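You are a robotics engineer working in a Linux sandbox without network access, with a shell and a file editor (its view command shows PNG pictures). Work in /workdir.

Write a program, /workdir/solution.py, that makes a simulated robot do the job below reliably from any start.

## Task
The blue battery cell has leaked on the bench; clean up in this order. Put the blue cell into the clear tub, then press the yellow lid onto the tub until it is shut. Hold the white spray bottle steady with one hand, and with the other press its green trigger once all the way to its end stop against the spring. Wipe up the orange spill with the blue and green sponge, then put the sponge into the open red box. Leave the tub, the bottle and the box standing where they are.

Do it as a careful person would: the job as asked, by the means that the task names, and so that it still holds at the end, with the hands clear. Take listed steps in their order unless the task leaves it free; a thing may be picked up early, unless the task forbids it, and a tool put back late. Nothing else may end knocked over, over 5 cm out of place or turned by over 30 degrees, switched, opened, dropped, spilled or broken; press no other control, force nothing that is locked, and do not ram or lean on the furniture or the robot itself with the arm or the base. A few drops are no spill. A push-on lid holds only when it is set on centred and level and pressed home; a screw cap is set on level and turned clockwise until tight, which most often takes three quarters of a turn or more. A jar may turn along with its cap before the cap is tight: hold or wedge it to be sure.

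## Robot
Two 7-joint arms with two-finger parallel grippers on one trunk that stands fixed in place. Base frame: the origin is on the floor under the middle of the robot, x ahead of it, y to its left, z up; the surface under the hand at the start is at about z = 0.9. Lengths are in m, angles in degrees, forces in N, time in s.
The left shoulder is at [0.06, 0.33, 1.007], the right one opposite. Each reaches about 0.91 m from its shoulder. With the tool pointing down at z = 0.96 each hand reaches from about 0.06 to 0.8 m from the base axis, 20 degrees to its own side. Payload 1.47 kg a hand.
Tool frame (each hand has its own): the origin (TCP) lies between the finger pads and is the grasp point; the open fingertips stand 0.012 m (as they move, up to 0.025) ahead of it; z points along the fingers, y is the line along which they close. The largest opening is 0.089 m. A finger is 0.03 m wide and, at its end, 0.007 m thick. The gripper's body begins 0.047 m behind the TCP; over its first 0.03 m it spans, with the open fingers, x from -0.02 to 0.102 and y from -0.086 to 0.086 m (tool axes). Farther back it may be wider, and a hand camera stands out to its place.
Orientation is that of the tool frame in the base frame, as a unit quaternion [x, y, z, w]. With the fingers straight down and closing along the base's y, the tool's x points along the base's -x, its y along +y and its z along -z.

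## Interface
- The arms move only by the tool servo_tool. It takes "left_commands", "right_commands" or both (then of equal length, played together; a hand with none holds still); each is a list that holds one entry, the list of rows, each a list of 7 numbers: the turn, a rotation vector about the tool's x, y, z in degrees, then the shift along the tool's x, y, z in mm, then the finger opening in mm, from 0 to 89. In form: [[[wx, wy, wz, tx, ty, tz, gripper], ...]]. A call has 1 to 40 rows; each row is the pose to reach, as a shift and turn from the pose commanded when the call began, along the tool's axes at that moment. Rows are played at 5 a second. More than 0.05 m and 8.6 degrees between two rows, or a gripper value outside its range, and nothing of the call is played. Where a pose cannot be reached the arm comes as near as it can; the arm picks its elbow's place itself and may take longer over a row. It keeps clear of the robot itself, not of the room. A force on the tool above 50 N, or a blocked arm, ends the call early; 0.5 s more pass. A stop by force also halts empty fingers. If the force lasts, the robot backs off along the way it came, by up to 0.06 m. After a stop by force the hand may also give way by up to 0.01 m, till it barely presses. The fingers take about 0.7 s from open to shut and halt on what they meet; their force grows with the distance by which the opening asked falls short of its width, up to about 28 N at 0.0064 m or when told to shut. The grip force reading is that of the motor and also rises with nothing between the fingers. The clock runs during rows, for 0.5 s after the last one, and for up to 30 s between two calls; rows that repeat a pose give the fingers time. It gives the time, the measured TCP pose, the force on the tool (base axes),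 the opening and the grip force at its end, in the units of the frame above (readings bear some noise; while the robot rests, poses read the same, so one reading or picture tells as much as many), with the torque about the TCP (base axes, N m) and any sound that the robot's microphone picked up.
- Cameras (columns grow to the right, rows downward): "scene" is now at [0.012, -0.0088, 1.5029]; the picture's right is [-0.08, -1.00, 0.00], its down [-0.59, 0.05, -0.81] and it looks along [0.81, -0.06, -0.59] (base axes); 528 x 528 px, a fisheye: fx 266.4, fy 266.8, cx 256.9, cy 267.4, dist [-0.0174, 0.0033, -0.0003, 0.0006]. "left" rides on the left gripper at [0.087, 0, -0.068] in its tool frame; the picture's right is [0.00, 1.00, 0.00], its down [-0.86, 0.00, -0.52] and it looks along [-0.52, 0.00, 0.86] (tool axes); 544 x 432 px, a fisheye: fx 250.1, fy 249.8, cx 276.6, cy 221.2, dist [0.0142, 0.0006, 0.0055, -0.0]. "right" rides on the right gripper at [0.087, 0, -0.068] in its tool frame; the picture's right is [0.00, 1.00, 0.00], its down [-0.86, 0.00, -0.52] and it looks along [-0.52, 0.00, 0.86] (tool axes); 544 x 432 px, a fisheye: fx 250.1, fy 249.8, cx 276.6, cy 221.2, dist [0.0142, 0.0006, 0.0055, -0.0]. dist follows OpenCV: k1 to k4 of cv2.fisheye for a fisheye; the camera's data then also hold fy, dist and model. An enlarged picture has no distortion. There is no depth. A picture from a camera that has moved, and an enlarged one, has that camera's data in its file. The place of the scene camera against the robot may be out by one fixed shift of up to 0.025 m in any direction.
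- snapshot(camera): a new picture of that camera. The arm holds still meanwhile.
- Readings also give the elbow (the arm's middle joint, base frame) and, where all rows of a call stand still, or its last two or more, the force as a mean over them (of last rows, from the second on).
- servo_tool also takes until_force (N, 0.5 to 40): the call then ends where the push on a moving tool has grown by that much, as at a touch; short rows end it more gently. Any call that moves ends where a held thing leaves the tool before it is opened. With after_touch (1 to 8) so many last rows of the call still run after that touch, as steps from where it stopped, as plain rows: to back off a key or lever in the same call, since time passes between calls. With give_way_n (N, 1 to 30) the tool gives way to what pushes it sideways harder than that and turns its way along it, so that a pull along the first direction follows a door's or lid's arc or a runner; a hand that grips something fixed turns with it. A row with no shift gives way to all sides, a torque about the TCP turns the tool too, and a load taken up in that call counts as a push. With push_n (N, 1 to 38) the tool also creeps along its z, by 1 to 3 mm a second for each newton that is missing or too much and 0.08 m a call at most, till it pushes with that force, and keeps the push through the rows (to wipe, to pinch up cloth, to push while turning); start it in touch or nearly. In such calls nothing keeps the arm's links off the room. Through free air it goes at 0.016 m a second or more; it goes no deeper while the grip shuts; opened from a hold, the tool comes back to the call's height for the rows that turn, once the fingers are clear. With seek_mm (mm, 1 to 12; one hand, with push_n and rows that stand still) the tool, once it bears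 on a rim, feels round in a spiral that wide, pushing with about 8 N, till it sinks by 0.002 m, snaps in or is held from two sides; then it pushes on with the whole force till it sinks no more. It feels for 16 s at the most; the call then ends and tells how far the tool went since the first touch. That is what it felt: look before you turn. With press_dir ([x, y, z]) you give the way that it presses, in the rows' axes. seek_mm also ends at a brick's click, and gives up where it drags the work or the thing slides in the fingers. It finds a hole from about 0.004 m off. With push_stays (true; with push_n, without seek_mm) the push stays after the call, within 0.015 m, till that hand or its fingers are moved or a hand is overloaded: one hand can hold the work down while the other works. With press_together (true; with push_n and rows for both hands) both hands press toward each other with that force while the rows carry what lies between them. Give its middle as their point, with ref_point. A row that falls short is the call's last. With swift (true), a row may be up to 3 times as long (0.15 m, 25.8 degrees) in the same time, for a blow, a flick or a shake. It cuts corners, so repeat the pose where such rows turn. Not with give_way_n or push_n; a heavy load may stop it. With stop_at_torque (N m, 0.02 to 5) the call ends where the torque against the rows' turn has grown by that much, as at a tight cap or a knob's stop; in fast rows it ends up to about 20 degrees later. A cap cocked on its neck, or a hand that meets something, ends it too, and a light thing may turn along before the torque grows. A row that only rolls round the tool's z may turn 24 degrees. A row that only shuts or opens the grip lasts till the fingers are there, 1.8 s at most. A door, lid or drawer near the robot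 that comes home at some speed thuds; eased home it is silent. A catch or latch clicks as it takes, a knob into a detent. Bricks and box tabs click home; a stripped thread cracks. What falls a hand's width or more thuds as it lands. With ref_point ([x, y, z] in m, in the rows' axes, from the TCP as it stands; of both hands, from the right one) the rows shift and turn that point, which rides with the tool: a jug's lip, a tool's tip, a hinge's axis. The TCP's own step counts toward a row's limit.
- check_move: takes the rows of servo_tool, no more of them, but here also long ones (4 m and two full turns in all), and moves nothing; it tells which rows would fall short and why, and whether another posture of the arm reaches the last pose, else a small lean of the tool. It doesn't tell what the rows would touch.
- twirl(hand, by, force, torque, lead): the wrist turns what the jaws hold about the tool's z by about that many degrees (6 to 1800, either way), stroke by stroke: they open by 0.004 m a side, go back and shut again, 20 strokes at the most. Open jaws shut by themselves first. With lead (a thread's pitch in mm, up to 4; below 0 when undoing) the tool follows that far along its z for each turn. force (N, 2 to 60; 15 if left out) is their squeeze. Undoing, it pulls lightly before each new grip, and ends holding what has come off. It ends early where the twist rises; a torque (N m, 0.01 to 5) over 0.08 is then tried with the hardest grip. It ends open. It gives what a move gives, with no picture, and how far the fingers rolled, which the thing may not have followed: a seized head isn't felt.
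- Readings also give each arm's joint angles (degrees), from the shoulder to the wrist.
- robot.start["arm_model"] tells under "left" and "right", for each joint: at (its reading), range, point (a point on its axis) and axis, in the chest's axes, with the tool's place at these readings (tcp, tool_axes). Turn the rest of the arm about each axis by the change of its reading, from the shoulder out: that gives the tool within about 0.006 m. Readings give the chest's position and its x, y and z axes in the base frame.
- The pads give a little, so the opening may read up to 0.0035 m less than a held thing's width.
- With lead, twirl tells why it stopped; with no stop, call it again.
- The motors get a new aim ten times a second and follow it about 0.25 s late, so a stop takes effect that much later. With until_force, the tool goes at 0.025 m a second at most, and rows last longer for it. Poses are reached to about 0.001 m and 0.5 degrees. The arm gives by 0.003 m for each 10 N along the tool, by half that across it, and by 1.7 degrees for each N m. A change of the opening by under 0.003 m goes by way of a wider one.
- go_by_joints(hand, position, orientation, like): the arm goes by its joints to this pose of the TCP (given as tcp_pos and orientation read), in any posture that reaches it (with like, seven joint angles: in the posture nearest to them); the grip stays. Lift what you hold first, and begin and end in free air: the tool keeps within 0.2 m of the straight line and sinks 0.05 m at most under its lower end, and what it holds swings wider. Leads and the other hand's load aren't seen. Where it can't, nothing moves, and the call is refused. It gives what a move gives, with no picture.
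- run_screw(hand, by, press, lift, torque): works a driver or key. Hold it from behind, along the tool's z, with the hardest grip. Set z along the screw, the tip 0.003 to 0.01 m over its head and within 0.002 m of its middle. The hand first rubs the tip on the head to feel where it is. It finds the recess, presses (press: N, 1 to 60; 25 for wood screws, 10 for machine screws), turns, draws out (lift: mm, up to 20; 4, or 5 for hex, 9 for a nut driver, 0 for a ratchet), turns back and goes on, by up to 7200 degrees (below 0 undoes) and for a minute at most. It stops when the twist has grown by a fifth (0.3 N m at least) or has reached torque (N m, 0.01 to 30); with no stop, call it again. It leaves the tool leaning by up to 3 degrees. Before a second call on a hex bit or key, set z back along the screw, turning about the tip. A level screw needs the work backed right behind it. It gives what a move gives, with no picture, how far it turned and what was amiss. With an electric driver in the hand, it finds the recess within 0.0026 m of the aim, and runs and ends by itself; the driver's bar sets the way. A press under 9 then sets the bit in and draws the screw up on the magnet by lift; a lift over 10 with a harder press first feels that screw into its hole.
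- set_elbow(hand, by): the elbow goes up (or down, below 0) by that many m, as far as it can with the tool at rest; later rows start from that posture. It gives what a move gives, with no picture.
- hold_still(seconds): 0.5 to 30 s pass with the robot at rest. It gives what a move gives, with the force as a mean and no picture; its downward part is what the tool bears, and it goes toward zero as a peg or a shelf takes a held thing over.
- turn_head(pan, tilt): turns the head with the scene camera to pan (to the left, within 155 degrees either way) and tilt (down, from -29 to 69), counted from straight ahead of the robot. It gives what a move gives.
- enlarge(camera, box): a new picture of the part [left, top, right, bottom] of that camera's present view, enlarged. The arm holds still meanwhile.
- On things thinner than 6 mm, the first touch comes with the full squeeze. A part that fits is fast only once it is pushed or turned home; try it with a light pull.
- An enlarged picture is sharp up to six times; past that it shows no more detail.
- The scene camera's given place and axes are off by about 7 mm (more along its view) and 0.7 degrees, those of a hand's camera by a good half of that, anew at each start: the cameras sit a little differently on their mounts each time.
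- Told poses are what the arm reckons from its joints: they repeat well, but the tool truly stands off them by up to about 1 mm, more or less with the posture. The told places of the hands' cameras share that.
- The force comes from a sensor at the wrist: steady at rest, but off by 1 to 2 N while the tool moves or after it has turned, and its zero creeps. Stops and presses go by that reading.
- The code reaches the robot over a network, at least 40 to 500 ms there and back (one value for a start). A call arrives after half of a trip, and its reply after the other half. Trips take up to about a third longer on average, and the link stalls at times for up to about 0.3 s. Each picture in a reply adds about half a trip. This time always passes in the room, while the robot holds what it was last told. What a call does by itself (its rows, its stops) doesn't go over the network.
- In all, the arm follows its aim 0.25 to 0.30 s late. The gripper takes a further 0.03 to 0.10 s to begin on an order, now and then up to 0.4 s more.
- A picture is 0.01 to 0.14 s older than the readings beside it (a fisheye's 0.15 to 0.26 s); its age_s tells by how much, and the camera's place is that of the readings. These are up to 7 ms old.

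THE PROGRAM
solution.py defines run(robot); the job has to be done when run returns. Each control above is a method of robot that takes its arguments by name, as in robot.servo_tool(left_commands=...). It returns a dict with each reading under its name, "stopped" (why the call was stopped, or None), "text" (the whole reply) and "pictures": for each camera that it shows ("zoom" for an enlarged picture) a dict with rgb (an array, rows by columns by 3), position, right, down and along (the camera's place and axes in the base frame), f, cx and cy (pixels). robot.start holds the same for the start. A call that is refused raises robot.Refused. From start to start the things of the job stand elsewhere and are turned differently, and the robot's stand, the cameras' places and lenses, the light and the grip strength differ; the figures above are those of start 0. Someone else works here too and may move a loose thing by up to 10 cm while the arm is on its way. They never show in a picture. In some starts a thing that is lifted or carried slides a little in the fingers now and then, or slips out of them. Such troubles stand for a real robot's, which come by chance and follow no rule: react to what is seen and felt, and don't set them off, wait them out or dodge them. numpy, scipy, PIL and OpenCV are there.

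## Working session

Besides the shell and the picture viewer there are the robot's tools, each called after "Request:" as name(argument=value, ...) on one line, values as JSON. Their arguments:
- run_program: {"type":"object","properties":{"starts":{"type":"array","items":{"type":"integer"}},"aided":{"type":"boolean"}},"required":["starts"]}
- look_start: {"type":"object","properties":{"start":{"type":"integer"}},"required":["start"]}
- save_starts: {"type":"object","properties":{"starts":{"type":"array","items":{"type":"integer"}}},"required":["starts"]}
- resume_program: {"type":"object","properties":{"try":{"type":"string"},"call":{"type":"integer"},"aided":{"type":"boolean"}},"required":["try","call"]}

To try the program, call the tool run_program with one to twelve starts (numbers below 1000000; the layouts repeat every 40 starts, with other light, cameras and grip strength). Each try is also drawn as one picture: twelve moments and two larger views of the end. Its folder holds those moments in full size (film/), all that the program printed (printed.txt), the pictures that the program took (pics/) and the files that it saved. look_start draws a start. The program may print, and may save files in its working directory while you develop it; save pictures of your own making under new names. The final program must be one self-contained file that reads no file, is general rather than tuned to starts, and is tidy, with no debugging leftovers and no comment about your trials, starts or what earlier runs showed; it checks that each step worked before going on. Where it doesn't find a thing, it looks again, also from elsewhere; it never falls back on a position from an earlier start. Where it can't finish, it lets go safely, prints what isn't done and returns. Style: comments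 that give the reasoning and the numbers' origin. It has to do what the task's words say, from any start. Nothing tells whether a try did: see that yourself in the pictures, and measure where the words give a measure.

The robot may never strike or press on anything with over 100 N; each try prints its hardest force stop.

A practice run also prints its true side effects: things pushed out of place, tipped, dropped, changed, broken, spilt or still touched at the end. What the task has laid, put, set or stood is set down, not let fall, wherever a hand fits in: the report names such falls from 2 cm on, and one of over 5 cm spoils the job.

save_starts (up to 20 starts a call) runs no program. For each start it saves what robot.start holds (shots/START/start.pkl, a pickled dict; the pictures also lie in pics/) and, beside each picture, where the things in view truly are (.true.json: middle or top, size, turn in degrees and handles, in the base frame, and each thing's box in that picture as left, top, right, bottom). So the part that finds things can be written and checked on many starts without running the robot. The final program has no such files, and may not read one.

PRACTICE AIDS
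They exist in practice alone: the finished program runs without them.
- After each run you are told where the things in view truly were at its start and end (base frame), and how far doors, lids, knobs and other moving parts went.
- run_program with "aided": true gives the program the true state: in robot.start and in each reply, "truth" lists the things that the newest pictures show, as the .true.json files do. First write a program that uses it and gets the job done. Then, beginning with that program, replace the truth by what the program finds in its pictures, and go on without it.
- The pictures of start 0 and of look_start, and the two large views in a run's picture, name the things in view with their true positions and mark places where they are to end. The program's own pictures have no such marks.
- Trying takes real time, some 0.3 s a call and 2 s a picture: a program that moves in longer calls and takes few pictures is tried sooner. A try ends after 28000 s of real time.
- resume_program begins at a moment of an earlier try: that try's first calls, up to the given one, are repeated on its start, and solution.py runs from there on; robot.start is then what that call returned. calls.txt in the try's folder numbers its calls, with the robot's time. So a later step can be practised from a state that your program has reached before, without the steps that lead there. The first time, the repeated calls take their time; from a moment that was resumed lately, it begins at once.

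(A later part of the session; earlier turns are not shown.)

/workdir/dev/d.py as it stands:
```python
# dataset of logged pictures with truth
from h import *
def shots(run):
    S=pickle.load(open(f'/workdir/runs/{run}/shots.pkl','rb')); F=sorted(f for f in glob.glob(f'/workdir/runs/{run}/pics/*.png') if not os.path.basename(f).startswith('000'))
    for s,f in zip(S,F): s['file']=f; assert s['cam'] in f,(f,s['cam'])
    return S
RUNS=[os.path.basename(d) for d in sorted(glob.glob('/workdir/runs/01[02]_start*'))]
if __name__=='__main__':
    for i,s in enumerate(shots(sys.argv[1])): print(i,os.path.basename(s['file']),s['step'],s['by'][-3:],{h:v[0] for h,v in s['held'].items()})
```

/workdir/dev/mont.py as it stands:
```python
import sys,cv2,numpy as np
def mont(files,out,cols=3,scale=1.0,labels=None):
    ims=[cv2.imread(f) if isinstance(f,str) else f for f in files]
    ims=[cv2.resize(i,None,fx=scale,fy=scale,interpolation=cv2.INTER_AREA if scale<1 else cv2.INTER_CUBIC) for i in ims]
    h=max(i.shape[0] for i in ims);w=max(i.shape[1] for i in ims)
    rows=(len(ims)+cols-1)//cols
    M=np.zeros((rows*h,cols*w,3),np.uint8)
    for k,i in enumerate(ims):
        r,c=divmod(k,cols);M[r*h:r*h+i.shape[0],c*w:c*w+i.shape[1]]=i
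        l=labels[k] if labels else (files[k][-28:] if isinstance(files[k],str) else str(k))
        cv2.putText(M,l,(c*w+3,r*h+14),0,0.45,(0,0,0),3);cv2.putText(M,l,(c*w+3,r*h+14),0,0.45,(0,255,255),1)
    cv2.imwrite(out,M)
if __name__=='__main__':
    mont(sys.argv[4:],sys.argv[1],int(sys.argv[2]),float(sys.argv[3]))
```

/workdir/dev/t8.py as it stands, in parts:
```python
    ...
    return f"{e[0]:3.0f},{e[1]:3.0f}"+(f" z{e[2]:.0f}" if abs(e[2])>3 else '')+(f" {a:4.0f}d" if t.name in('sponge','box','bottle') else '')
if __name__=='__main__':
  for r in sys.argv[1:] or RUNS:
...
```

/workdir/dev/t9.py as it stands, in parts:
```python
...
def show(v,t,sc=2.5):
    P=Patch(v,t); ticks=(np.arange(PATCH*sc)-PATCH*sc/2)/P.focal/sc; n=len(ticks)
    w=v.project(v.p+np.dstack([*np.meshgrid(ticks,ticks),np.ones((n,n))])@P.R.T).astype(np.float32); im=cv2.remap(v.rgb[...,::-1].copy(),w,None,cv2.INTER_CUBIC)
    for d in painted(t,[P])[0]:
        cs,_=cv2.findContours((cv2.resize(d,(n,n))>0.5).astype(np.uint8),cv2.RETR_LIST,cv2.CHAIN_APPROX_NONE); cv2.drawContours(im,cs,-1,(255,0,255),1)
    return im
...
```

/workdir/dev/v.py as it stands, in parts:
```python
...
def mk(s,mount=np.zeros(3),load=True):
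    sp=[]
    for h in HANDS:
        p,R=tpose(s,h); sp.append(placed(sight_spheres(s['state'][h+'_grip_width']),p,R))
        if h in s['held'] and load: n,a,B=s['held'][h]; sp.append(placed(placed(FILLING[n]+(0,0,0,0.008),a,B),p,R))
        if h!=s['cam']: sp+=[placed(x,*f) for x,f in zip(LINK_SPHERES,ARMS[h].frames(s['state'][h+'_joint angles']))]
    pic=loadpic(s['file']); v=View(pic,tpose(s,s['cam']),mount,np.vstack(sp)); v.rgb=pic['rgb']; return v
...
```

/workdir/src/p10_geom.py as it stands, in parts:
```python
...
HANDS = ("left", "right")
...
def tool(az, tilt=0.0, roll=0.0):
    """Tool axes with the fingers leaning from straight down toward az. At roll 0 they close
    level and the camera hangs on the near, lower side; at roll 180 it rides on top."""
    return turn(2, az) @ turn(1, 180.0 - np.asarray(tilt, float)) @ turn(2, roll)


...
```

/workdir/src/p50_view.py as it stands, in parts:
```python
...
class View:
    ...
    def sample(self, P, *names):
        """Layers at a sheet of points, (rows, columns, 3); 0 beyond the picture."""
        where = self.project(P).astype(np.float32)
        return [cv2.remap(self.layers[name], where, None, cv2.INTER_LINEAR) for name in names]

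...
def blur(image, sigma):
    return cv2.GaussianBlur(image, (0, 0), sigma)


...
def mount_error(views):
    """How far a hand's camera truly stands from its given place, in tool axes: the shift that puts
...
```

Request:
run_program(starts=[0,1,5,6,7,8,10,21,28,31,35,36], aided=true)

```text
start 0: the program ran to its end; ended at 45 s after 44 calls; force stops 0; side effects: pad was laid on the spill, not wiped over it; picture: runs/013_start0/film.png
truly, at the start (base frame, m): battery cell middle [0.779, 0.027, 0.932], turned -69.0 degrees; sample tub middle [0.669, -0.295, 0.941], turned 65.0 degrees; spray bottle middle [0.821, 0.27, 1.035], turned -99.0 degrees; spray bottle trigger middle [0.827, 0.307, 1.125], turned to -0.0 degrees (shut 0.0, open 20.0); cleaning sponge middle [0.704, 0.212, 0.916]; reject box middle [0.345, 0.112, 0.93], turned -113.0 degrees; reject box lid middle [0.409, 0.084, 1.015], turned to 105.0 degrees (shut 0.0, open 105.0); contact arm middle [0.524, 0.25, 1.075], turned to 108.0 degrees (shut 0.0, open 108.0); battery cell middle [0.411, -0.193, 0.94], turned 167.0 degrees; battery cell middle [0.411, -0.214, 0.94], turned 157.0 degrees; battery cell middle [0.429, -0.183, 0.94], turned -57.0 degrees; battery cell middle [0.429, -0.203, 0.94], turned -74.0 degrees; battery cell middle [0.411, -0.234, 0.94], turned 94.0 degrees; battery cell middle [0.429, -0.224, 0.94], turned 43.0 degrees; battery cell middle [0.411, -0.255, 0.94], turned 157.0 degrees; battery cell middle [0.429, -0.244, 0.94], turned 47.0 degrees
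truly, at the end (base frame, m): battery cell middle [0.779, 0.027, 0.932], turned -69.0 degrees; sample tub middle [0.669, -0.295, 0.941], turned 65.0 degrees; spray bottle middle [0.821, 0.27, 1.035], turned -99.0 degrees; spray bottle trigger middle [0.827, 0.307, 1.125], turned to -0.0 degrees (shut 0.0, open 20.0); cleaning sponge middle [0.704, 0.212, 0.916]; reject box middle [0.345, 0.112, 0.93], turned -113.0 degrees; contact arm middle [0.524, 0.25, 1.075], turned to 108.0 degrees (shut 0.0, open 108.0); mode dial middle [0.59, 0.335, 0.962], turned to -0.0 degrees (shut -55.0, open 55.0); start button middle [0.6, 0.403, 0.955], slid to -0.0 (shut 0.0, open 0.004); cell analyser middle [0.565, 0.32, 0.961], turned 90.0 degrees; analyser power switch middle [0.548, 0.403, 0.956], turned to 9.0 degrees (shut 9.0, open -9.0); reject box lid middle [0.409, 0.084, 1.015], turned to 105.0 degrees (shut 0.0, open 105.0); battery cell middle [0.447, -0.316, 0.94], turned 108.0 degrees; battery cell middle [0.447, -0.337, 0.94], turned -72.0 degrees; battery cell middle [0.447, -0.295, 0.94], turned 148.0 degrees; battery cell middle [0.429, -0.326, 0.94], turned -72.0 degrees
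truly, parts that move: spray bottle trigger turns from 0 (shut) to 20 (open) degrees: -0 at the start, -0 to -0 on the way, -0 at the end; reject box lid turns from 0 (shut) to 105 (open) degrees: 105 at the start, 105 to 105 on the way, 105 at the end; contact arm turns from 0 (shut) to 108 (open) degrees: 108 at the start, 108 to 108 on the way, 108 at the end; emergency stop slides from 0 (shut) to 8 (open) mm: 0 at the start, 0 to 0 on the way, 0 at the end; sprung contact pin slides from 0 (shut) to 3 (open) mm: -0 at the start, -0 to -0 on the way, -0 at the end; mode dial turns from -55 (shut) to 55 (open) degrees: -0 at the start, -0 to -0 on the way, -0 at the end; start button slides from 0 (shut) to 4 (open) mm: -0 at the start, -0 to -0 on the way, -0 at the end; analyser power switch turns from 9 (shut) to -9 (open) degrees: 9 at the start, 9 to 9 on the way, 9 at the end

start 1: the program ran to its end; ended at 54 s after 44 calls; force stops 0; side effects: pad was laid on the spill, not wiped over it; picture: runs/013_start1/film.png
truly, at the start (base frame, m): battery cell middle [0.43, 0.075, 0.932], turned 102.0 degrees; sample tub middle [0.614, 0.265, 0.941], turned -109.0 degrees; spray bottle middle [0.485, -0.258, 1.035], turned -28.0 degrees; spray bottle trigger middle [0.452, -0.241, 1.125], turned to -0.0 degrees (shut 0.0, open 20.0); cleaning sponge middle [0.555, -0.15, 0.916]; reject box middle [0.793, 0.108, 0.93], turned 81.0 degrees; tub lid middle [0.42, 0.3, 0.905], turned -90.0 degrees
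truly, at the end (base frame, m): battery cell middle [0.43, 0.075, 0.932], turned 102.0 degrees; sample tub middle [0.614, 0.265, 0.941], turned -109.0 degrees; spray bottle middle [0.485, -0.258, 1.035], turned -28.0 degrees; spray bottle trigger middle [0.452, -0.241, 1.125], turned to -0.0 degrees (shut 0.0, open 20.0); cleaning sponge middle [0.555, -0.15, 0.916]; reject box middle [0.793, 0.108, 0.93], turned 81.0 degrees; sprung contact pin middle [0.765, -0.15, 1.075], slid to -0.0 (shut 0.0, open 0.003); contact arm middle [0.776, -0.15, 1.075], turned to 108.0 degrees (shut 0.0, open 108.0); mode dial middle [0.71, -0.235, 0.962], turned to -0.0 degrees (shut -55.0, open 55.0); start button middle [0.7, -0.303, 0.955], slid to -0.0 (shut 0.0, open 0.004); analyser power switch middle [0.752, -0.303, 0.956], turned to 9.0 degrees (shut 9.0, open -9.0); cell analyser middle [0.735, -0.22, 0.961], turned -90.0 degrees; reject box lid middle [0.724, 0.118, 1.015], turned to 105.0 degrees (shut 0.0, open 105.0); battery cell middle [0.853, 0.395, 0.94], turned -32.0 degrees; tub lid middle [0.42, 0.3, 0.905], turned -90.0 degrees; battery cell middle [0.853, 0.416, 0.94], turned -72.0 degrees
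truly, parts that move: spray bottle trigger turns from 0 (shut) to 20 (open) degrees: -0 at the start, -0 to -0 on the way, -0 at the end; reject box lid turns from 0 (shut) to 105 (open) degrees: 105 at the start, 105 to 105 on the way, 105 at the end; sprung contact pin slides from 0 (shut) to 3 (open) mm: -0 at the start, -0 to -0 on the way, -0 at the end; contact arm turns from 0 (shut) to 108 (open) degrees: 108 at the start, 108 to 108 on the way, 108 at the end; mode dial turns from -55 (shut) to 55 (open) degrees: -0 at the start, -0 to -0 on the way, -0 at the end; start button slides from 0 (shut) to 4 (open) mm: -0 at the start, -0 to -0 on the way, -0 at the end; analyser power switch turns from 9 (shut) to -9 (open) degrees: 9 at the start, 9 to 9 on the way, 9 at the end

start 5: the program ran to its end; ended at 52 s after 46 calls; force stops 0; side effects: pad was laid on the spill, not wiped over it; picture: runs/013_start5/film.png
truly, at the start (base frame, m): battery cell middle [0.437, 0.22, 0.932], turned 27.0 degrees; sample tub middle [0.646, 0.462, 0.941], turned 141.0 degrees; spray bottle middle [0.373, -0.206, 1.035], turned -168.0 degrees; spray bottle trigger middle [0.409, -0.198, 1.125], turned to -0.0 degrees (shut 0.0, open 20.0); cleaning sponge middle [0.607, 0.118, 0.916]; reject box middle [0.814, 0.129, 0.93], turned 86.0 degrees; tub lid middle [0.42, 0.3, 0.905], turned -90.0 degrees; reject box lid middle [0.744, 0.134, 1.015], turned to 105.0 degrees (shut 0.0, open 105.0); contact arm middle [0.776, -0.15, 1.075], turned to 108.0 degrees (shut 0.0, open 108.0); mode dial middle [0.71, -0.235, 0.962], turned to -0.0 degrees (shut -55.0, open 55.0)
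truly, at the end (base frame, m): battery cell middle [0.437, 0.22, 0.932], turned 27.0 degrees; sample tub middle [0.646, 0.462, 0.941], turned 141.0 degrees; spray bottle middle [0.373, -0.206, 1.035], turned -168.0 degrees; spray bottle trigger middle [0.409, -0.198, 1.125], turned to -0.0 degrees (shut 0.0, open 20.0); cleaning sponge middle [0.607, 0.118, 0.916]; reject box middle [0.814, 0.129, 0.93], turned 86.0 degrees; sprung contact pin middle [0.765, -0.15, 1.075], slid to -0.0 (shut 0.0, open 0.003); contact arm middle [0.776, -0.15, 1.075], turned to 108.0 degrees (shut 0.0, open 108.0); mode dial middle [0.71, -0.235, 0.962], turned to -0.0 degrees (shut -55.0, open 55.0); start button middle [0.7, -0.303, 0.955], slid to -0.0 (shut 0.0, open 0.004); cell analyser middle [0.735, -0.22, 0.961], turned -90.0 degrees; battery cell middle [0.853, 0.436, 0.94], turned 108.0 degrees; battery cell middle [0.853, 0.416, 0.94], turned -72.0 degrees; battery cell middle [0.853, 0.395, 0.94], turned -32.0 degrees; analyser power switch middle [0.752, -0.303, 0.956], turned to 9.0 degrees (shut 9.0, open -9.0); battery cell middle [0.871, 0.426, 0.94], turned 108.0 degrees
truly, parts that move: spray bottle trigger turns from 0 (shut) to 20 (open) degrees: -0 at the start, -0 to -0 on the way, -0 at the end; reject box lid turns from 0 (shut) to 105 (open) degrees: 105 at the start, 105 to 105 on the way, 105 at the end; contact arm turns from 0 (shut) to 108 (open) degrees: 108 at the start, 108 to 108 on the way, 108 at the end; mode dial turns from -55 (shut) to 55 (open) degrees: -0 at the start, -0 to -0 on the way, -0 at the end; lift down button slides from 0 (shut) to 4 (open) mm: -0 at the start, -0 to -0 on the way, -0 at the end; air valve turns from 90 (shut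) to 0 (open) degrees: 0 at the start, 0 to 0 on the way, 0 at the end; sprung contact pin slides from 0 (shut) to 3 (open) mm: -0 at the start, -0 to -0 on the way, -0 at the end; start button slides from 0 (shut) to 4 (open) mm: -0 at the start, -0 to -0 on the way, -0 at the end

start 6: the program ran to its end; ended at 49 s after 44 calls; force stops 0; side effects: pad was laid on the spill, not wiped over it; picture: runs/013_start6/film.png
truly, at the start (base frame, m): battery cell middle [0.245, -0.347, 0.932], turned -35.0 degrees; sample tub middle [0.74, -0.201, 0.941], turned 72.0 degrees; spray bottle middle [0.224, -0.632, 1.035], turned 118.0 degrees; spray bottle trigger middle [0.241, -0.665, 1.125], turned to -0.0 degrees (shut 0.0, open 20.0); cleaning sponge middle [0.668, -0.517, 0.916]; reject box middle [0.595, -0.424, 0.93], turned -138.0 degrees; tub lid middle [0.58, -0.155, 0.905], turned -135.0 degrees; contact arm middle [0.513, -0.725, 1.075], turned to 108.0 degrees (shut 0.0, open 108.0); reject box lid middle [0.643, -0.476, 1.015], turned to 105.0 degrees (shut 0.0, open 105.0)
truly, at the end (base frame, m): battery cell middle [0.245, -0.347, 0.932], turned -35.0 degrees; sample tub middle [0.74, -0.201, 0.941], turned 72.0 degrees; spray bottle middle [0.224, -0.632, 1.035], turned 118.0 degrees; cleaning sponge middle [0.668, -0.517, 0.916]; reject box middle [0.595, -0.424, 0.93], turned -138.0 degrees; contact arm middle [0.513, -0.725, 1.075], turned to 108.0 degrees (shut 0.0, open 108.0); reject box lid middle [0.643, -0.476, 1.015], turned to 105.0 degrees (shut 0.0, open 105.0); mode dial middle [0.407, -0.739, 0.962], turned to -0.0 degrees (shut -55.0, open 55.0); cell analyser middle [0.435, -0.746, 0.961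], turned -135.0 degrees; tub lid middle [0.58, -0.155, 0.905], turned -135.0 degrees; start button middle [0.352, -0.78, 0.955], slid to -0.0 (shut 0.0, open 0.004); analyser power switch middle [0.388, -0.816, 0.956], turned to 9.0 degrees (shut 9.0, open -9.0)
truly, parts that move: spray bottle trigger turns from 0 (shut) to 20 (open) degrees: -0 at the start, -0 to -0 on the way, -0 at the end; contact arm turns from 0 (shut) to 108 (open) degrees: 108 at the start, 108 to 108 on the way, 108 at the end; reject box lid turns from 0 (shut) to 105 (open) degrees: 105 at the start, 105 to 105 on the way, 105 at the end; mode dial turns from -55 (shut) to 55 (open) degrees: -0 at the start, -0 to -0 on the way, -0 at the end; start button slides from 0 (shut) to 4 (open) mm: -0 at the start, -0 to -0 on the way, -0 at the end; analyser power switch turns from 9 (shut) to -9 (open) degrees: 9 at the start, 9 to 9 on the way, 9 at the end

start 7: the program ran to its end; ended at 52 s after 44 calls; force stops 0; side effects: pad was laid on the spill, not wiped over it; picture: runs/013_start7/film.png
truly, at the start (base frame, m): battery cell middle [0.271, 0.394, 0.932], turned -22.0 degrees; sample tub middle [0.25, 0.868, 0.941], turned -36.0 degrees; spray bottle middle [0.657, 0.296, 1.035], turned 60.0 degrees; spray bottle trigger middle [0.639, 0.264, 1.125], turned to -0.0 degrees (shut 0.0, open 20.0); cleaning sponge middle [0.349, 0.368, 0.916]; reject box middle [0.534, 0.581, 0.93], turned 116.0 degrees; reject box lid middle [0.471, 0.55, 1.015], turned to 105.0 degrees (shut 0.0, open 105.0); tub lid middle [0.156, 0.58, 0.905], turned -45.0 degrees
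truly, at the end (base frame, m): battery cell middle [0.271, 0.394, 0.932], turned -22.0 degrees; sample tub middle [0.25, 0.868, 0.941], turned -36.0 degrees; spray bottle middle [0.657, 0.296, 1.035], turned 60.0 degrees; spray bottle trigger middle [0.639, 0.264, 1.125], turned to -0.0 degrees (shut 0.0, open 20.0); cleaning sponge middle [0.349, 0.368, 0.916]; reject box middle [0.534, 0.581, 0.93], turned 116.0 degrees; tub lid middle [0.156, 0.58, 0.905], turned -45.0 degrees; reject box lid middle [0.471, 0.55, 1.015], turned to 105.0 degrees (shut 0.0, open 105.0)
truly, parts that move: spray bottle trigger turns from 0 (shut) to 20 (open) degrees: -0 at the start, -0 to -0 on the way, -0 at the end; reject box lid turns from 0 (shut) to 105 (open) degrees: 105 at the start, 105 to 105 on the way, 105 at the end; contact arm turns from 0 (shut) to 108 (open) degrees: 108 at the start, 108 to 108 on the way, 108 at the end

start 8: the program ran to its end; ended at 43 s after 44 calls; force stops 0; side effects: pad was laid on the spill, not wiped over it; picture: runs/013_start8/film.png
truly, at the start (base frame, m): battery cell middle [0.445, 0.086, 0.932], turned -87.0 degrees; sample tub middle [0.613, 0.464, 0.941], turned 158.0 degrees; spray bottle middle [0.448, -0.14, 1.035], turned 37.0 degrees; spray bottle trigger middle [0.419, -0.162, 1.125], turned to -0.0 degrees (shut 0.0, open 20.0); cleaning sponge middle [0.745, 0.007, 0.916]; reject box middle [0.642, 0.136, 0.93], turned 168.0 degrees; reject box lid middle [0.628, 0.067, 1.015], turned to 105.0 degrees (shut 0.0, open 105.0)
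truly, at the end (base frame, m): battery cell middle [0.445, 0.086, 0.932], turned -87.0 degrees; sample tub middle [0.613, 0.464, 0.941], turned 158.0 degrees; spray bottle middle [0.448, -0.14, 1.035], turned 37.0 degrees; spray bottle trigger middle [0.419, -0.162, 1.125], turned to -0.0 degrees (shut 0.0, open 20.0); cleaning sponge middle [0.745, 0.007, 0.916]; reject box middle [0.642, 0.136, 0.93], turned 168.0 degrees; reject box lid middle [0.628, 0.067, 1.015], turned to 105.0 degrees (shut 0.0, open 105.0); contact arm middle [0.876, -0.15, 1.075], turned to 108.0 degrees (shut 0.0, open 108.0); mode dial middle [0.81, -0.235, 0.962], turned to -0.0 degrees (shut -55.0, open 55.0); tub lid middle [0.52, 0.3, 0.905], turned -90.0 degrees; start button middle [0.8, -0.303, 0.955], slid to -0.0 (shut 0.0, open 0.004); cell analyser middle [0.835, -0.22, 0.961], turned -90.0 degrees
truly, parts that move: spray bottle trigger turns from 0 (shut) to 20 (open) degrees: -0 at the start, -0 to -0 on the way, -0 at the end; reject box lid turns from 0 (shut) to 105 (open) degrees: 105 at the start, 105 to 105 on the way, 105 at the end; contact arm turns from 0 (shut) to 108 (open) degrees: 108 at the start, 108 to 108 on the way, 108 at the end; mode dial turns from -55 (shut) to 55 (open) degrees: -0 at the start, -0 to -0 on the way, -0 at the end; start button slides from 0 (shut) to 4 (open) mm: -0 at the start, -0 to -0 on the way, -0 at the end

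start 10: the program ran to its end; ended at 59 s after 43 calls; force stops 0; side effects: pad was laid on the spill, not wiped over it; picture: runs/013_start10/film.png
truly, at the start (base frame, m): battery cell middle [0.283, 0.093, 0.932], turned -169.0 degrees; sample tub middle [0.497, 0.123, 0.941], turned -118.0 degrees; spray bottle middle [0.263, -0.001, 1.035], turned -154.0 degrees; spray bottle trigger middle [0.296, 0.015, 1.125], turned to -0.0 degrees (shut 0.0, open 20.0); cleaning sponge middle [0.391, -0.215, 0.916]; reject box middle [0.775, 0.094, 0.93], turned -98.0 degrees; contact arm middle [0.676, -0.15, 1.075], turned to 108.0 degrees (shut 0.0, open 108.0); tub lid middle [0.32, 0.3, 0.905], turned -90.0 degrees; mode dial middle [0.61, -0.235, 0.962], turned to -0.0 degrees (shut -55.0, open 55.0); start button middle [0.6, -0.303, 0.955], slid to -0.0 (shut 0.0, open 0.004); cell analyser middle [0.635, -0.22, 0.961], turned -90.0 degrees; analyser power switch middle [0.652, -0.303, 0.956], turned to 9.0 degrees (shut 9.0, open -9.0)
truly, at the end (base frame, m): battery cell middle [0.283, 0.093, 0.932], turned -169.0 degrees; sample tub middle [0.497, 0.123, 0.941], turned -118.0 degrees; spray bottle middle [0.263, -0.001, 1.035], turned -154.0 degrees; spray bottle trigger middle [0.296, 0.015, 1.125], turned to -0.0 degrees (shut 0.0, open 20.0); cleaning sponge middle [0.391, -0.215, 0.916]; reject box middle [0.775, 0.094, 0.93], turned -98.0 degrees; sprung contact pin middle [0.665, -0.15, 1.075], slid to -0.0 (shut 0.0, open 0.003); contact arm middle [0.676, -0.15, 1.075], turned to 108.0 degrees (shut 0.0, open 108.0); mode dial middle [0.61, -0.235, 0.962], turned to -0.0 degrees (shut -55.0, open 55.0); bench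 scale tare button middle [0.494, -0.495, 0.919], slid to -0.0 (shut 0.0, open 0.002); cell analyser middle [0.635, -0.22, 0.961], turned -90.0 degrees; start button middle [0.6, -0.303, 0.955], slid to -0.0 (shut 0.0, open 0.004); reject box lid middle [0.845, 0.084, 1.015], turned to 105.0 degrees (shut 0.0, open 105.0); analyser power switch middle [0.652, -0.303, 0.956], turned to 9.0 degrees (shut 9.0, open -9.0)
truly, parts that move: spray bottle trigger turns from 0 (shut) to 20 (open) degrees: -0 at the start, -0 to -0 on the way, -0 at the end; contact arm turns from 0 (shut) to 108 (open) degrees: 108 at the start, 108 to 108 on the way, 108 at the end; mode dial turns from -55 (shut) to 55 (open) degrees: -0 at the start, -0 to -0 on the way, -0 at the end; start button slides from 0 (shut) to 4 (open) mm: -0 at the start, -0 to -0 on the way, -0 at the end; analyser power switch turns from 9 (shut) to -9 (open) degrees: 9 at the start, 9 to 9 on the way, 9 at the end; bench scale tare button slides from 0 (shut) to 2 (open) mm: -0 at the start, -0 to -0 on the way, -0 at the end; sprung contact pin slides from 0 (shut) to 3 (open) mm: -0 at the start, -0 to -0 on the way, -0 at the end; reject box lid turns from 0 (shut) to 105 (open) degrees: 105 at the start, 105 to 105 on the way, 105 at the end

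start 21: the program ran to its end; ended at 48 s after 44 calls; force stops 0; side effects: pad was laid on the spill, not wiped over it; picture: runs/013_start21/film.png
truly, at the start (base frame, m): battery cell middle [0.637, -0.054, 0.932], turned 98.0 degrees; sample tub middle [0.815, -0.433, 0.941], turned 54.0 degrees; spray bottle middle [0.733, 0.191, 1.035], turned 178.0 degrees; spray bottle trigger middle [0.77, 0.189, 1.125], turned to -0.0 degrees (shut 0.0, open 20.0); cleaning sponge middle [0.599, 0.1, 0.916]; reject box middle [0.294, 0.036, 0.93], turned -29.0 degrees; reject box lid middle [0.328, 0.097, 1.015], turned to 105.0 degrees (shut 0.0, open 105.0); contact arm middle [0.474, 0.2, 1.075], turned to 108.0 degrees (shut 0.0, open 108.0); battery cell middle [0.361, -0.243, 0.94], turned 167.0 degrees; battery cell middle [0.361, -0.264, 0.94], turned 157.0 degrees; battery cell middle [0.379, -0.233, 0.94], turned -57.0 degrees; battery cell middle [0.379, -0.253, 0.94], turned -74.0 degrees; battery cell middle [0.361, -0.284, 0.94], turned 94.0 degrees; battery cell middle [0.379, -0.274, 0.94], turned 43.0 degrees; battery cell middle [0.361, -0.305, 0.94], turned 157.0 degrees; battery cell middle [0.379, -0.294, 0.94], turned 47.0 degrees
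truly, at the end (base frame, m): battery cell middle [0.637, -0.054, 0.932], turned 98.0 degrees; sample tub middle [0.815, -0.433, 0.941], turned 54.0 degrees; spray bottle middle [0.733, 0.191, 1.035], turned 178.0 degrees; spray bottle trigger middle [0.77, 0.189, 1.125], turned to -0.0 degrees (shut 0.0, open 20.0); cleaning sponge middle [0.599, 0.1, 0.916]; reject box middle [0.294, 0.036, 0.93], turned -29.0 degrees; sprung contact pin middle [0.485, 0.2, 1.075], slid to -0.0 (shut 0.0, open 0.003); contact arm middle [0.474, 0.2, 1.075], turned to 108.0 degrees (shut 0.0, open 108.0); analyser power switch middle [0.498, 0.353, 0.956], turned to 9.0 degrees (shut 9.0, open -9.0); mode dial middle [0.54, 0.285, 0.962], turned to -0.0 degrees (shut -55.0, open 55.0); start button middle [0.55, 0.353, 0.955], slid to -0.0 (shut 0.0, open 0.004); cell analyser middle [0.515, 0.27, 0.961], turned 90.0 degrees; battery cell middle [0.379, -0.233, 0.94], turned -57.0 degrees; battery cell middle [0.379, -0.253, 0.94], turned -74.0 degrees; bench scale middle [0.57, 0.49, 0.909], turned 90.0 degrees; battery cell middle [0.379, -0.274, 0.94], turned 43.0 degrees
truly, parts that move: spray bottle trigger turns from 0 (shut) to 20 (open) degrees: -0 at the start, -0 to -0 on the way, -0 at the end; reject box lid turns from 0 (shut) to 105 (open) degrees: 105 at the start, 105 to 105 on the way, 105 at the end; contact arm turns from 0 (shut) to 108 (open) degrees: 108 at the start, 108 to 108 on the way, 108 at the end; emergency stop slides from 0 (shut) to 8 (open) mm: 0 at the start, 0 to 0 on the way, 0 at the end; analyser power switch turns from 9 (shut) to -9 (open) degrees: 9 at the start, 9 to 9 on the way, 9 at the end; mode dial turns from -55 (shut) to 55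 (open) degrees: -0 at the start, -0 to -0 on the way, -0 at the end; start button slides from 0 (shut) to 4 (open) mm: -0 at the start, -0 to -0 on the way, -0 at the end; sprung contact pin slides from 0 (shut) to 3 (open) mm: -0 at the start, -0 to -0 on the way, -0 at the end

start 28: the program ran to its end; ended at 48 s after 44 calls; force stops 0; side effects: pad was laid on the spill, not wiped over it; picture: runs/013_start28/film.png
truly, at the start (base frame, m): battery cell middle [0.57, 0.129, 0.932], turned 150.0 degrees; sample tub middle [0.583, 0.343, 0.941], turned 58.0 degrees; spray bottle middle [0.427, -0.38, 1.035], turned 76.0 degrees; spray bottle trigger middle [0.419, -0.415, 1.125], turned to -0.0 degrees (shut 0.0, open 20.0); cleaning sponge middle [0.549, -0.282, 0.916]; reject box middle [0.912, 0.096, 0.93], turned 3.0 degrees; tub lid middle [0.37, 0.25, 0.905], turned -90.0 degrees
truly, at the end (base frame, m): battery cell middle [0.57, 0.129, 0.932], turned 150.0 degrees; sample tub middle [0.583, 0.343, 0.941], turned 58.0 degrees; spray bottle middle [0.427, -0.38, 1.035], turned 76.0 degrees; spray bottle trigger middle [0.419, -0.415, 1.125], turned to -0.0 degrees (shut 0.0, open 20.0); cleaning sponge middle [0.549, -0.282, 0.916]; reject box middle [0.912, 0.096, 0.93], turned 3.0 degrees; sprung contact pin middle [0.715, -0.2, 1.075], slid to -0.0 (shut 0.0, open 0.003); contact arm middle [0.726, -0.2, 1.075], turned to 108.0 degrees (shut 0.0, open 108.0); mode dial middle [0.66, -0.285, 0.962], turned to -0.0 degrees (shut -55.0, open 55.0); start button middle [0.65, -0.353, 0.955], slid to -0.0 (shut 0.0, open 0.004); analyser power switch middle [0.702, -0.353, 0.956], turned to 9.0 degrees (shut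 9.0, open -9.0); cell analyser middle [0.685, -0.27, 0.961], turned -90.0 degrees; battery cell middle [0.803, 0.345, 0.94], turned -32.0 degrees; battery cell middle [0.803, 0.366, 0.94], turned -72.0 degrees; battery cell middle [0.821, 0.294, 0.94], turned -133.0 degrees; battery cell middle [0.821, 0.315, 0.94], turned 142.0 degrees
truly, parts that move: spray bottle trigger turns from 0 (shut) to 20 (open) degrees: -0 at the start, -0 to -0 on the way, -0 at the end; sprung contact pin slides from 0 (shut) to 3 (open) mm: -0 at the start, -0 to -0 on the way, -0 at the end; contact arm turns from 0 (shut) to 108 (open) degrees: 108 at the start, 108 to 108 on the way, 108 at the end; mode dial turns from -55 (shut) to 55 (open) degrees: -0 at the start, -0 to -0 on the way, -0 at the end; start button slides from 0 (shut) to 4 (open) mm: -0 at the start, -0 to -0 on the way, -0 at the end; analyser power switch turns from 9 (shut) to -9 (open) degrees: 9 at the start, 9 to 9 on the way, 9 at the end

start 31: the program ran to its end; ended at 48 s after 44 calls; force stops 0; side effects: pad was laid on the spill, not wiped over it; picture: runs/013_start31/film.png
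truly, at the start (base frame, m): battery cell middle [0.522, -0.002, 0.932], turned 10.0 degrees; sample tub middle [0.759, 0.296, 0.941], turned -169.0 degrees; spray bottle middle [0.64, -0.256, 1.035], turned 47.0 degrees; spray bottle trigger middle [0.615, -0.283, 1.125], turned to -0.0 degrees (shut 0.0, open 20.0); cleaning sponge middle [0.828, -0.035, 0.916]; reject box middle [0.831, 0.117, 0.93], turned 50.0 degrees
truly, at the end (base frame, m): battery cell middle [0.522, -0.002, 0.932], turned 10.0 degrees; sample tub middle [0.759, 0.296, 0.941], turned -169.0 degrees; spray bottle middle [0.64, -0.256, 1.035], turned 47.0 degrees; spray bottle trigger middle [0.615, -0.283, 1.125], turned to -0.0 degrees (shut 0.0, open 20.0); cleaning sponge middle [0.828, -0.035, 0.916]; reject box middle [0.831, 0.117, 0.93], turned 50.0 degrees; contact arm middle [0.876, -0.15, 1.075], turned to 108.0 degrees (shut 0.0, open 108.0); reject box lid middle [0.777, 0.162, 1.015], turned to 105.0 degrees (shut 0.0, open 105.0); mode dial middle [0.81, -0.235, 0.962], turned to -0.0 degrees (shut -55.0, open 55.0); start button middle [0.8, -0.303, 0.955], slid to -0.0 (shut 0.0, open 0.004); analyser power switch middle [0.852, -0.303, 0.956], turned to 9.0 degrees (shut 9.0, open -9.0); cell analyser middle [0.835, -0.22, 0.961], turned -90.0 degrees; tub lid middle [0.52, 0.3, 0.905], turned -90.0 degrees; bench scale middle [0.78, -0.44, 0.909], turned -90.0 degrees; bench scale tare button middle [0.694, -0.495, 0.919], slid to -0.0 (shut 0.0, open 0.002); battery cell middle [0.953, 0.395, 0.94], turned -32.0 degrees
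truly, parts that move: spray bottle trigger turns from 0 (shut) to 20 (open) degrees: -0 at the start, -0 to -0 on the way, -0 at the end; reject box lid turns from 0 (shut) to 105 (open) degrees: 105 at the start, 105 to 105 on the way, 105 at the end; contact arm turns from 0 (shut) to 108 (open) degrees: 108 at the start, 108 to 108 on the way, 108 at the end; mode dial turns from -55 (shut) to 55 (open) degrees: -0 at the start, -0 to -0 on the way, -0 at the end; start button slides from 0 (shut) to 4 (open) mm: -0 at the start, -0 to -0 on the way, -0 at the end; analyser power switch turns from 9 (shut) to -9 (open) degrees: 9 at the start, 9 to 9 on the way, 9 at the end; bench scale tare button slides from 0 (shut) to 2 (open) mm: -0 at the start, -0 to -0 on the way, -0 at the end

start 35: the program ran to its end; ended at 54 s after 44 calls; force stops 0; side effects: pad was laid on the spill, not wiped over it; picture: runs/013_start35/film.png
truly, at the start (base frame, m): battery cell middle [0.697, 0.129, 0.932], turned 105.0 degrees; sample tub middle [0.67, 0.293, 0.941], turned 121.0 degrees; spray bottle middle [0.561, -0.237, 1.035], turned 70.0 degrees; spray bottle trigger middle [0.548, -0.272, 1.125], turned to -0.0 degrees (shut 0.0, open 20.0); cleaning sponge middle [0.675, -0.065, 0.916]; reject box middle [0.56, 0.15, 0.93], turned 173.0 degrees; reject box lid middle [0.552, 0.08, 1.015], turned to 105.0 degrees (shut 0.0, open 105.0); tub lid middle [0.47, 0.3, 0.905], turned -90.0 degrees
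truly, at the end (base frame, m): battery cell middle [0.697, 0.129, 0.932], turned 105.0 degrees; sample tub middle [0.67, 0.293, 0.941], turned 121.0 degrees; spray bottle middle [0.561, -0.237, 1.035], turned 70.0 degrees; spray bottle trigger middle [0.548, -0.272, 1.125], turned to -0.0 degrees (shut 0.0, open 20.0); cleaning sponge middle [0.675, -0.065, 0.916]; reject box middle [0.56, 0.15, 0.93], turned 173.0 degrees; reject box lid middle [0.552, 0.08, 1.015], turned to 105.0 degrees (shut 0.0, open 105.0); contact arm middle [0.826, -0.15, 1.075], turned to 108.0 degrees (shut 0.0, open 108.0); mode dial middle [0.76, -0.235, 0.962], turned to -0.0 degrees (shut -55.0, open 55.0); cell analyser middle [0.785, -0.22, 0.961], turned -90.0 degrees; tub lid middle [0.47, 0.3, 0.905], turned -90.0 degrees; start button middle [0.75, -0.303, 0.955], slid to -0.0 (shut 0.0, open 0.004); analyser power switch middle [0.802, -0.303, 0.956], turned to 9.0 degrees (shut 9.0, open -9.0)
truly, parts that move: spray bottle trigger turns from 0 (shut) to 20 (open) degrees: -0 at the start, -0 to -0 on the way, -0 at the end; reject box lid turns from 0 (shut) to 105 (open) degrees: 105 at the start, 105 to 105 on the way, 105 at the end; contact arm turns from 0 (shut) to 108 (open) degrees: 108 at the start, 108 to 108 on the way, 108 at the end; mode dial turns from -55 (shut) to 55 (open) degrees: -0 at the start, -0 to -0 on the way, -0 at the end; start button slides from 0 (shut) to 4 (open) mm: -0 at the start, -0 to -0 on the way, -0 at the end; analyser power switch turns from 9 (shut) to -9 (open) degrees: 9 at the start, 9 to 9 on the way, 9 at the end

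start 36: the program ran to its end; ended at 54 s after 44 calls; force stops 0; side effects: pad was laid on the spill, not wiped over it; picture: runs/013_start36/film.png
truly, at the start (base frame, m): battery cell middle [0.461, -0.016, 0.932], turned 161.0 degrees; sample tub middle [0.602, 0.374, 0.941], turned -125.0 degrees; spray bottle middle [0.387, -0.495, 1.035], turned 79.0 degrees; spray bottle trigger middle [0.379, -0.531, 1.125], turned to -0.0 degrees (shut 0.0, open 20.0); cleaning sponge middle [0.596, -0.26, 0.916]; reject box middle [0.858, -0.086, 0.93], turned 64.0 degrees; tub lid middle [0.42, 0.2, 0.905], turned -90.0 degrees; contact arm middle [0.776, -0.25, 1.075], turned to 108.0 degrees (shut 0.0, open 108.0); reject box lid middle [0.795, -0.055, 1.015], turned to 105.0 degrees (shut 0.0, open 105.0)
truly, at the end (base frame, m): battery cell middle [0.461, -0.016, 0.932], turned 161.0 degrees; sample tub middle [0.602, 0.374, 0.941], turned -125.0 degrees; spray bottle middle [0.387, -0.495, 1.035], turned 79.0 degrees; spray bottle trigger middle [0.379, -0.531, 1.125], turned to -0.0 degrees (shut 0.0, open 20.0); cleaning sponge middle [0.596, -0.26, 0.916]; reject box middle [0.858, -0.086, 0.93], turned 64.0 degrees; contact arm middle [0.776, -0.25, 1.075], turned to 108.0 degrees (shut 0.0, open 108.0); mode dial middle [0.71, -0.335, 0.962], turned to -0.0 degrees (shut -55.0, open 55.0); start button middle [0.7, -0.403, 0.955], slid to -0.0 (shut 0.0, open 0.004); analyser power switch middle [0.752, -0.403, 0.956], turned to 9.0 degrees (shut 9.0, open -9.0); cell analyser middle [0.735, -0.32, 0.961], turned -90.0 degrees; battery cell middle [0.853, 0.295, 0.94], turned -32.0 degrees; battery cell middle [0.871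, 0.224, 0.94], turned -137.0 degrees; battery cell middle [0.853, 0.316, 0.94], turned -72.0 degrees; battery cell middle [0.871, 0.244, 0.94], turned -133.0 degrees; battery cell middle [0.871, 0.203, 0.94], turned 106.0 degrees
truly, parts that move: spray bottle trigger turns from 0 (shut) to 20 (open) degrees: -0 at the start, -0 to -0 on the way, -0 at the end; contact arm turns from 0 (shut) to 108 (open) degrees: 108 at the start, 108 to 108 on the way, 108 at the end; reject box lid turns from 0 (shut) to 105 (open) degrees: 105 at the start, 105 to 105 on the way, 105 at the end; mode dial turns from -55 (shut) to 55 (open) degrees: -0 at the start, -0 to -0 on the way, -0 at the end; start button slides from 0 (shut) to 4 (open) mm: -0 at the start, -0 to -0 on the way, -0 at the end; analyser power switch turns from 9 (shut) to -9 (open) degrees: 9 at the start, 9 to 9 on the way, 9 at the end; bench scale tare button slides from 0 (shut) to 2 (open) mm: -0 at the start, -0 to -0 on the way, -0 at the end
```

```bash
cd /workdir
cd dev; cat > s1.py <<'E'
from v import *
ims=[];L=[]
for r in ('013_start1','013_start21','013_start7'):
    for i,s in enumerate(shots(r)):
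        if i%3==0: ims.append(cv2.imread(s['file'])); L.append(f'{r[-2:]} {i} {s["cam"]}')
mont(ims,'/tmp/m.png',4,0.85,L)
E
python3 s1.py; grep -l "reach\|Trouble" ../runs/013*/log.txt
```

```text
../runs/013_start5/log.txt
../runs/013_start7/log.txt
```

View /tmp/m.png

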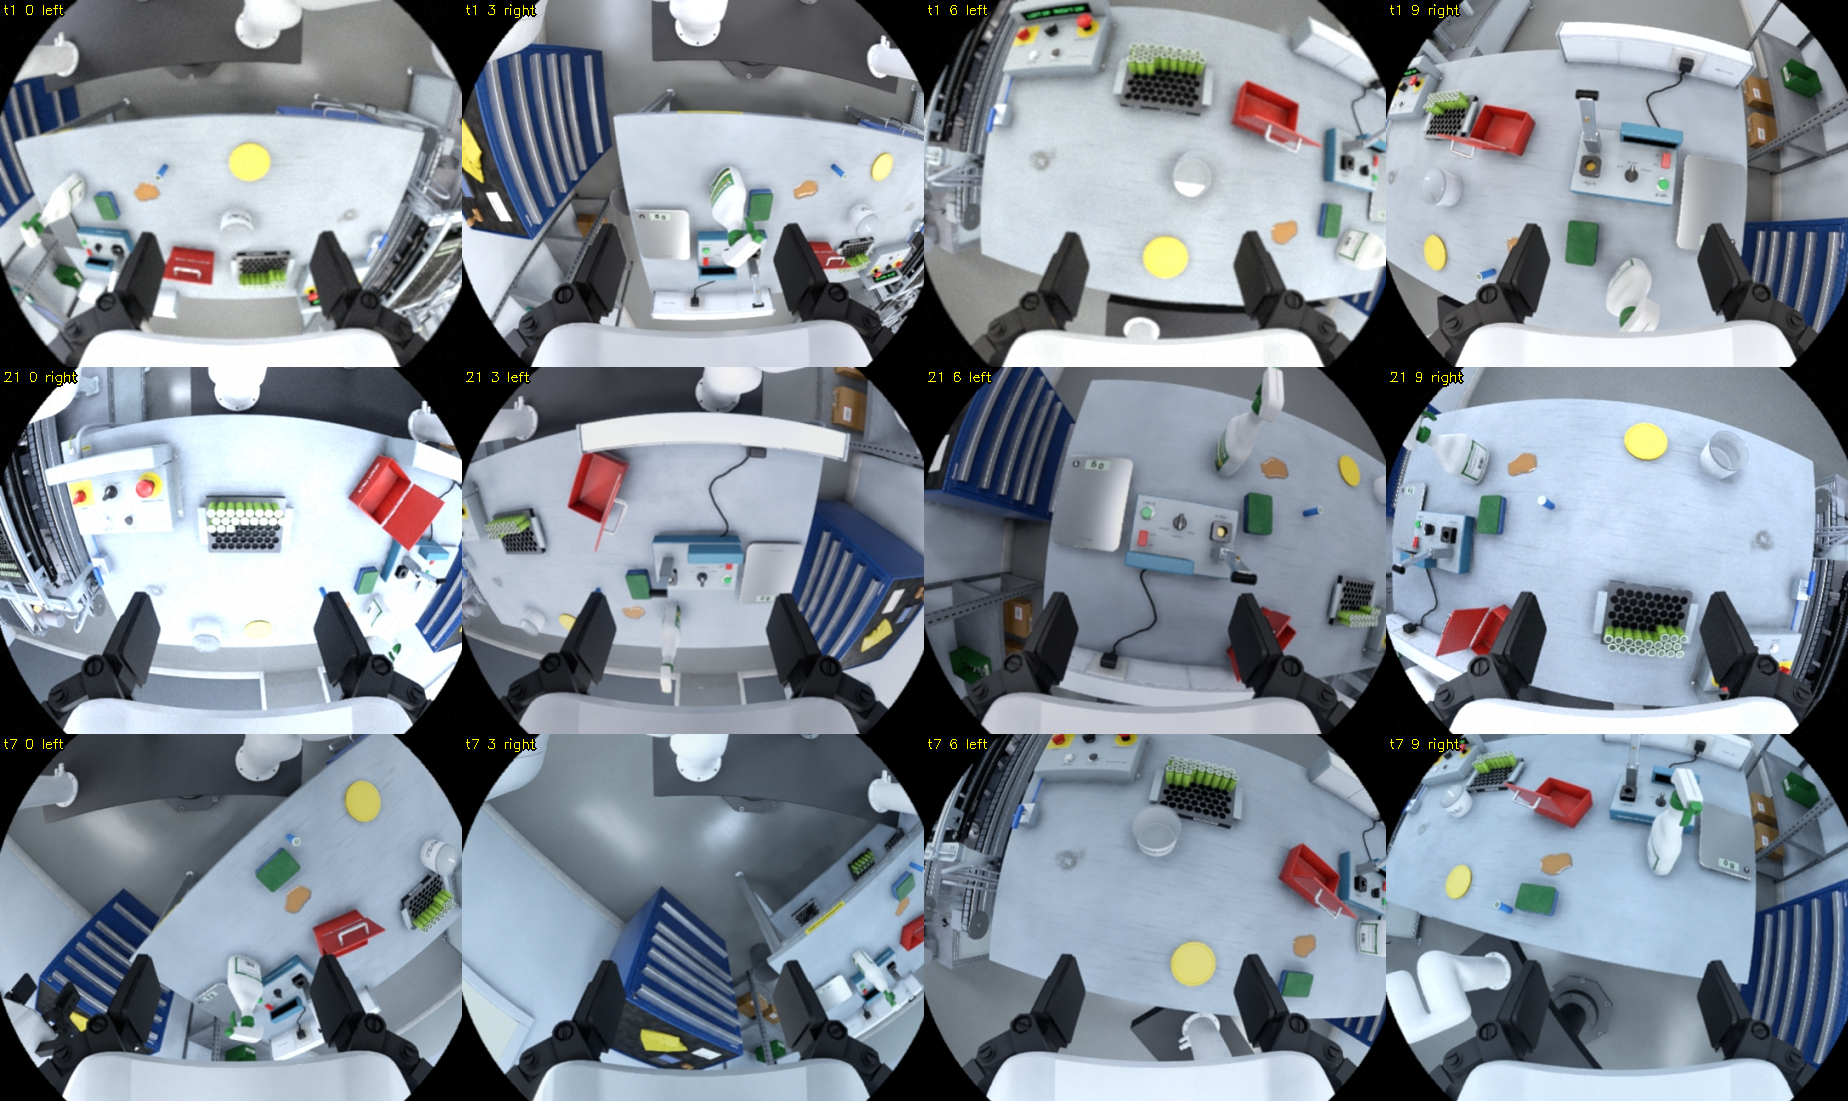

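```bash
cd /workdir; grep -h "reach" runs/013_start5/log.txt runs/013_start7/log.txt | cut -c1-400; cat > src/p56_room.py <<'E'

# ---------------------------------------------------------------- the bench, its fixtures and the spill

def edge_points(views):
    """Places of the edges that three pictures from nearby viewpoints show. Each pixel of the first
    is tried at all distances from 0.17 to 2 m, a pixel of parallax apart, against the other two."""
    for view in views:
        view.layers["detail"] = np.tanh(8 * (blur(view.layers["grey"], 0.7) - blur(view.layers["grey"], 3)))
    own = views[0].layers
    rows, columns = own["grey"].shape
    rays = views[0].rays(np.dstack(np.meshgrid(np.arange(0, columns, 2), np.arange(0, rows, 2))))
    detail, nearness, misses = own["detail"][::2, ::2], np.arange(0.5, 6, 0.06), []
    for near in nearness:
        (a, free_a), (b, free_b) = (view.sample(views[0].p + rays / near, "detail", "free") for view in views[1:])
        misses.append(np.where(free_a * free_b > 0.5, blur(np.abs(a - detail) + np.abs(b - detail), 1.5), np.nan))
    misses = np.array(misses)
    hidden = np.isnan(misses)
    misses[hidden] = 9
    best = misses.argmin(0)
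    rival = np.where(np.abs(np.arange(len(nearness))[:, None, None] - best) > 2, misses, 9).min(0)
    sure = (misses.min(0) < 0.6 * rival) & (np.abs(detail) > 0.2) & (own["free"][::2, ::2] > 0.5)
    edge_points.debug = best, sure, hidden.mean(0), misses.min(0), rival
    return views[0].p + rays[sure] / nearness[best[sure], None]
E
cd dev; cat > s2.py <<'E'
from v import *
def load(r):
    S=shots(r); V=[mk(s) for s in S]
    for h in HANDS:
        own=[v for v,s in zip(V,S) if s['cam']==h]; m=mount_error(own)
        for v in own: v.p=v.p+v.tool[1]@m
    return S,V
if __name__=='__main__':
  ims=[]
  for r in sys.argv[1:]:
    S,V=load(r)
    for k in range(0,12,3):
        t=time.time(); P=edge_points(V[k:k+3]); best,sure,hid,m,rv=edge_points.debug; print(len(P),time.time()-t)
        z=np.zeros(sure.shape); z[sure]=P[:,2]
        c=cv2.applyColorMap(np.clip((z-0.85)/0.4*255,0,255).astype(np.uint8),cv2.COLORMAP_JET)
        im=(V[k].rgb[::2,::2].mean(-1,keepdims=True)*[.5,.5,.5]).astype(np.uint8); im[sure]=c[sure]; ims.append(cv2.resize(im,None,fx=1.7,fy=1.7,interpolation=0))
  mont(ims,'/tmp/m.png',4)
E
python3 s2.py 013_start1 013_start21 013_start7
```

```text
2 servo r 2.5 [0.391, -0.0015, 1.2788] F [-0.3, -0.2, -0.1] w 0.0888 0.0   right hand out of reach, approached as far as the arm can: row 4 (row 4: the arm is stretched; short by 0.011 m and 0.0 degrees)
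2 servo r 2.9 [0.3915, 0.0077, 1.2736] F [0.0, 0.1, -0.1] w 0.0888 0.1   right hand out of reach, approached as far as the arm can: row 4 (row 4: the arm is stretched; short by 0.017 m and 0.0 degrees)
8094 0.7832505702972412
10796 0.7183001041412354
7783 0.7034115791320801
8992 0.778914213180542
9418 0.702399730682373
8643 0.7052364349365234
8646 0.689507246017456
6068 0.7123007774353027
7779 0.6905865669250488
8838 0.6672506332397461
7451 0.656442403793335
9350 0.672980785369873
```

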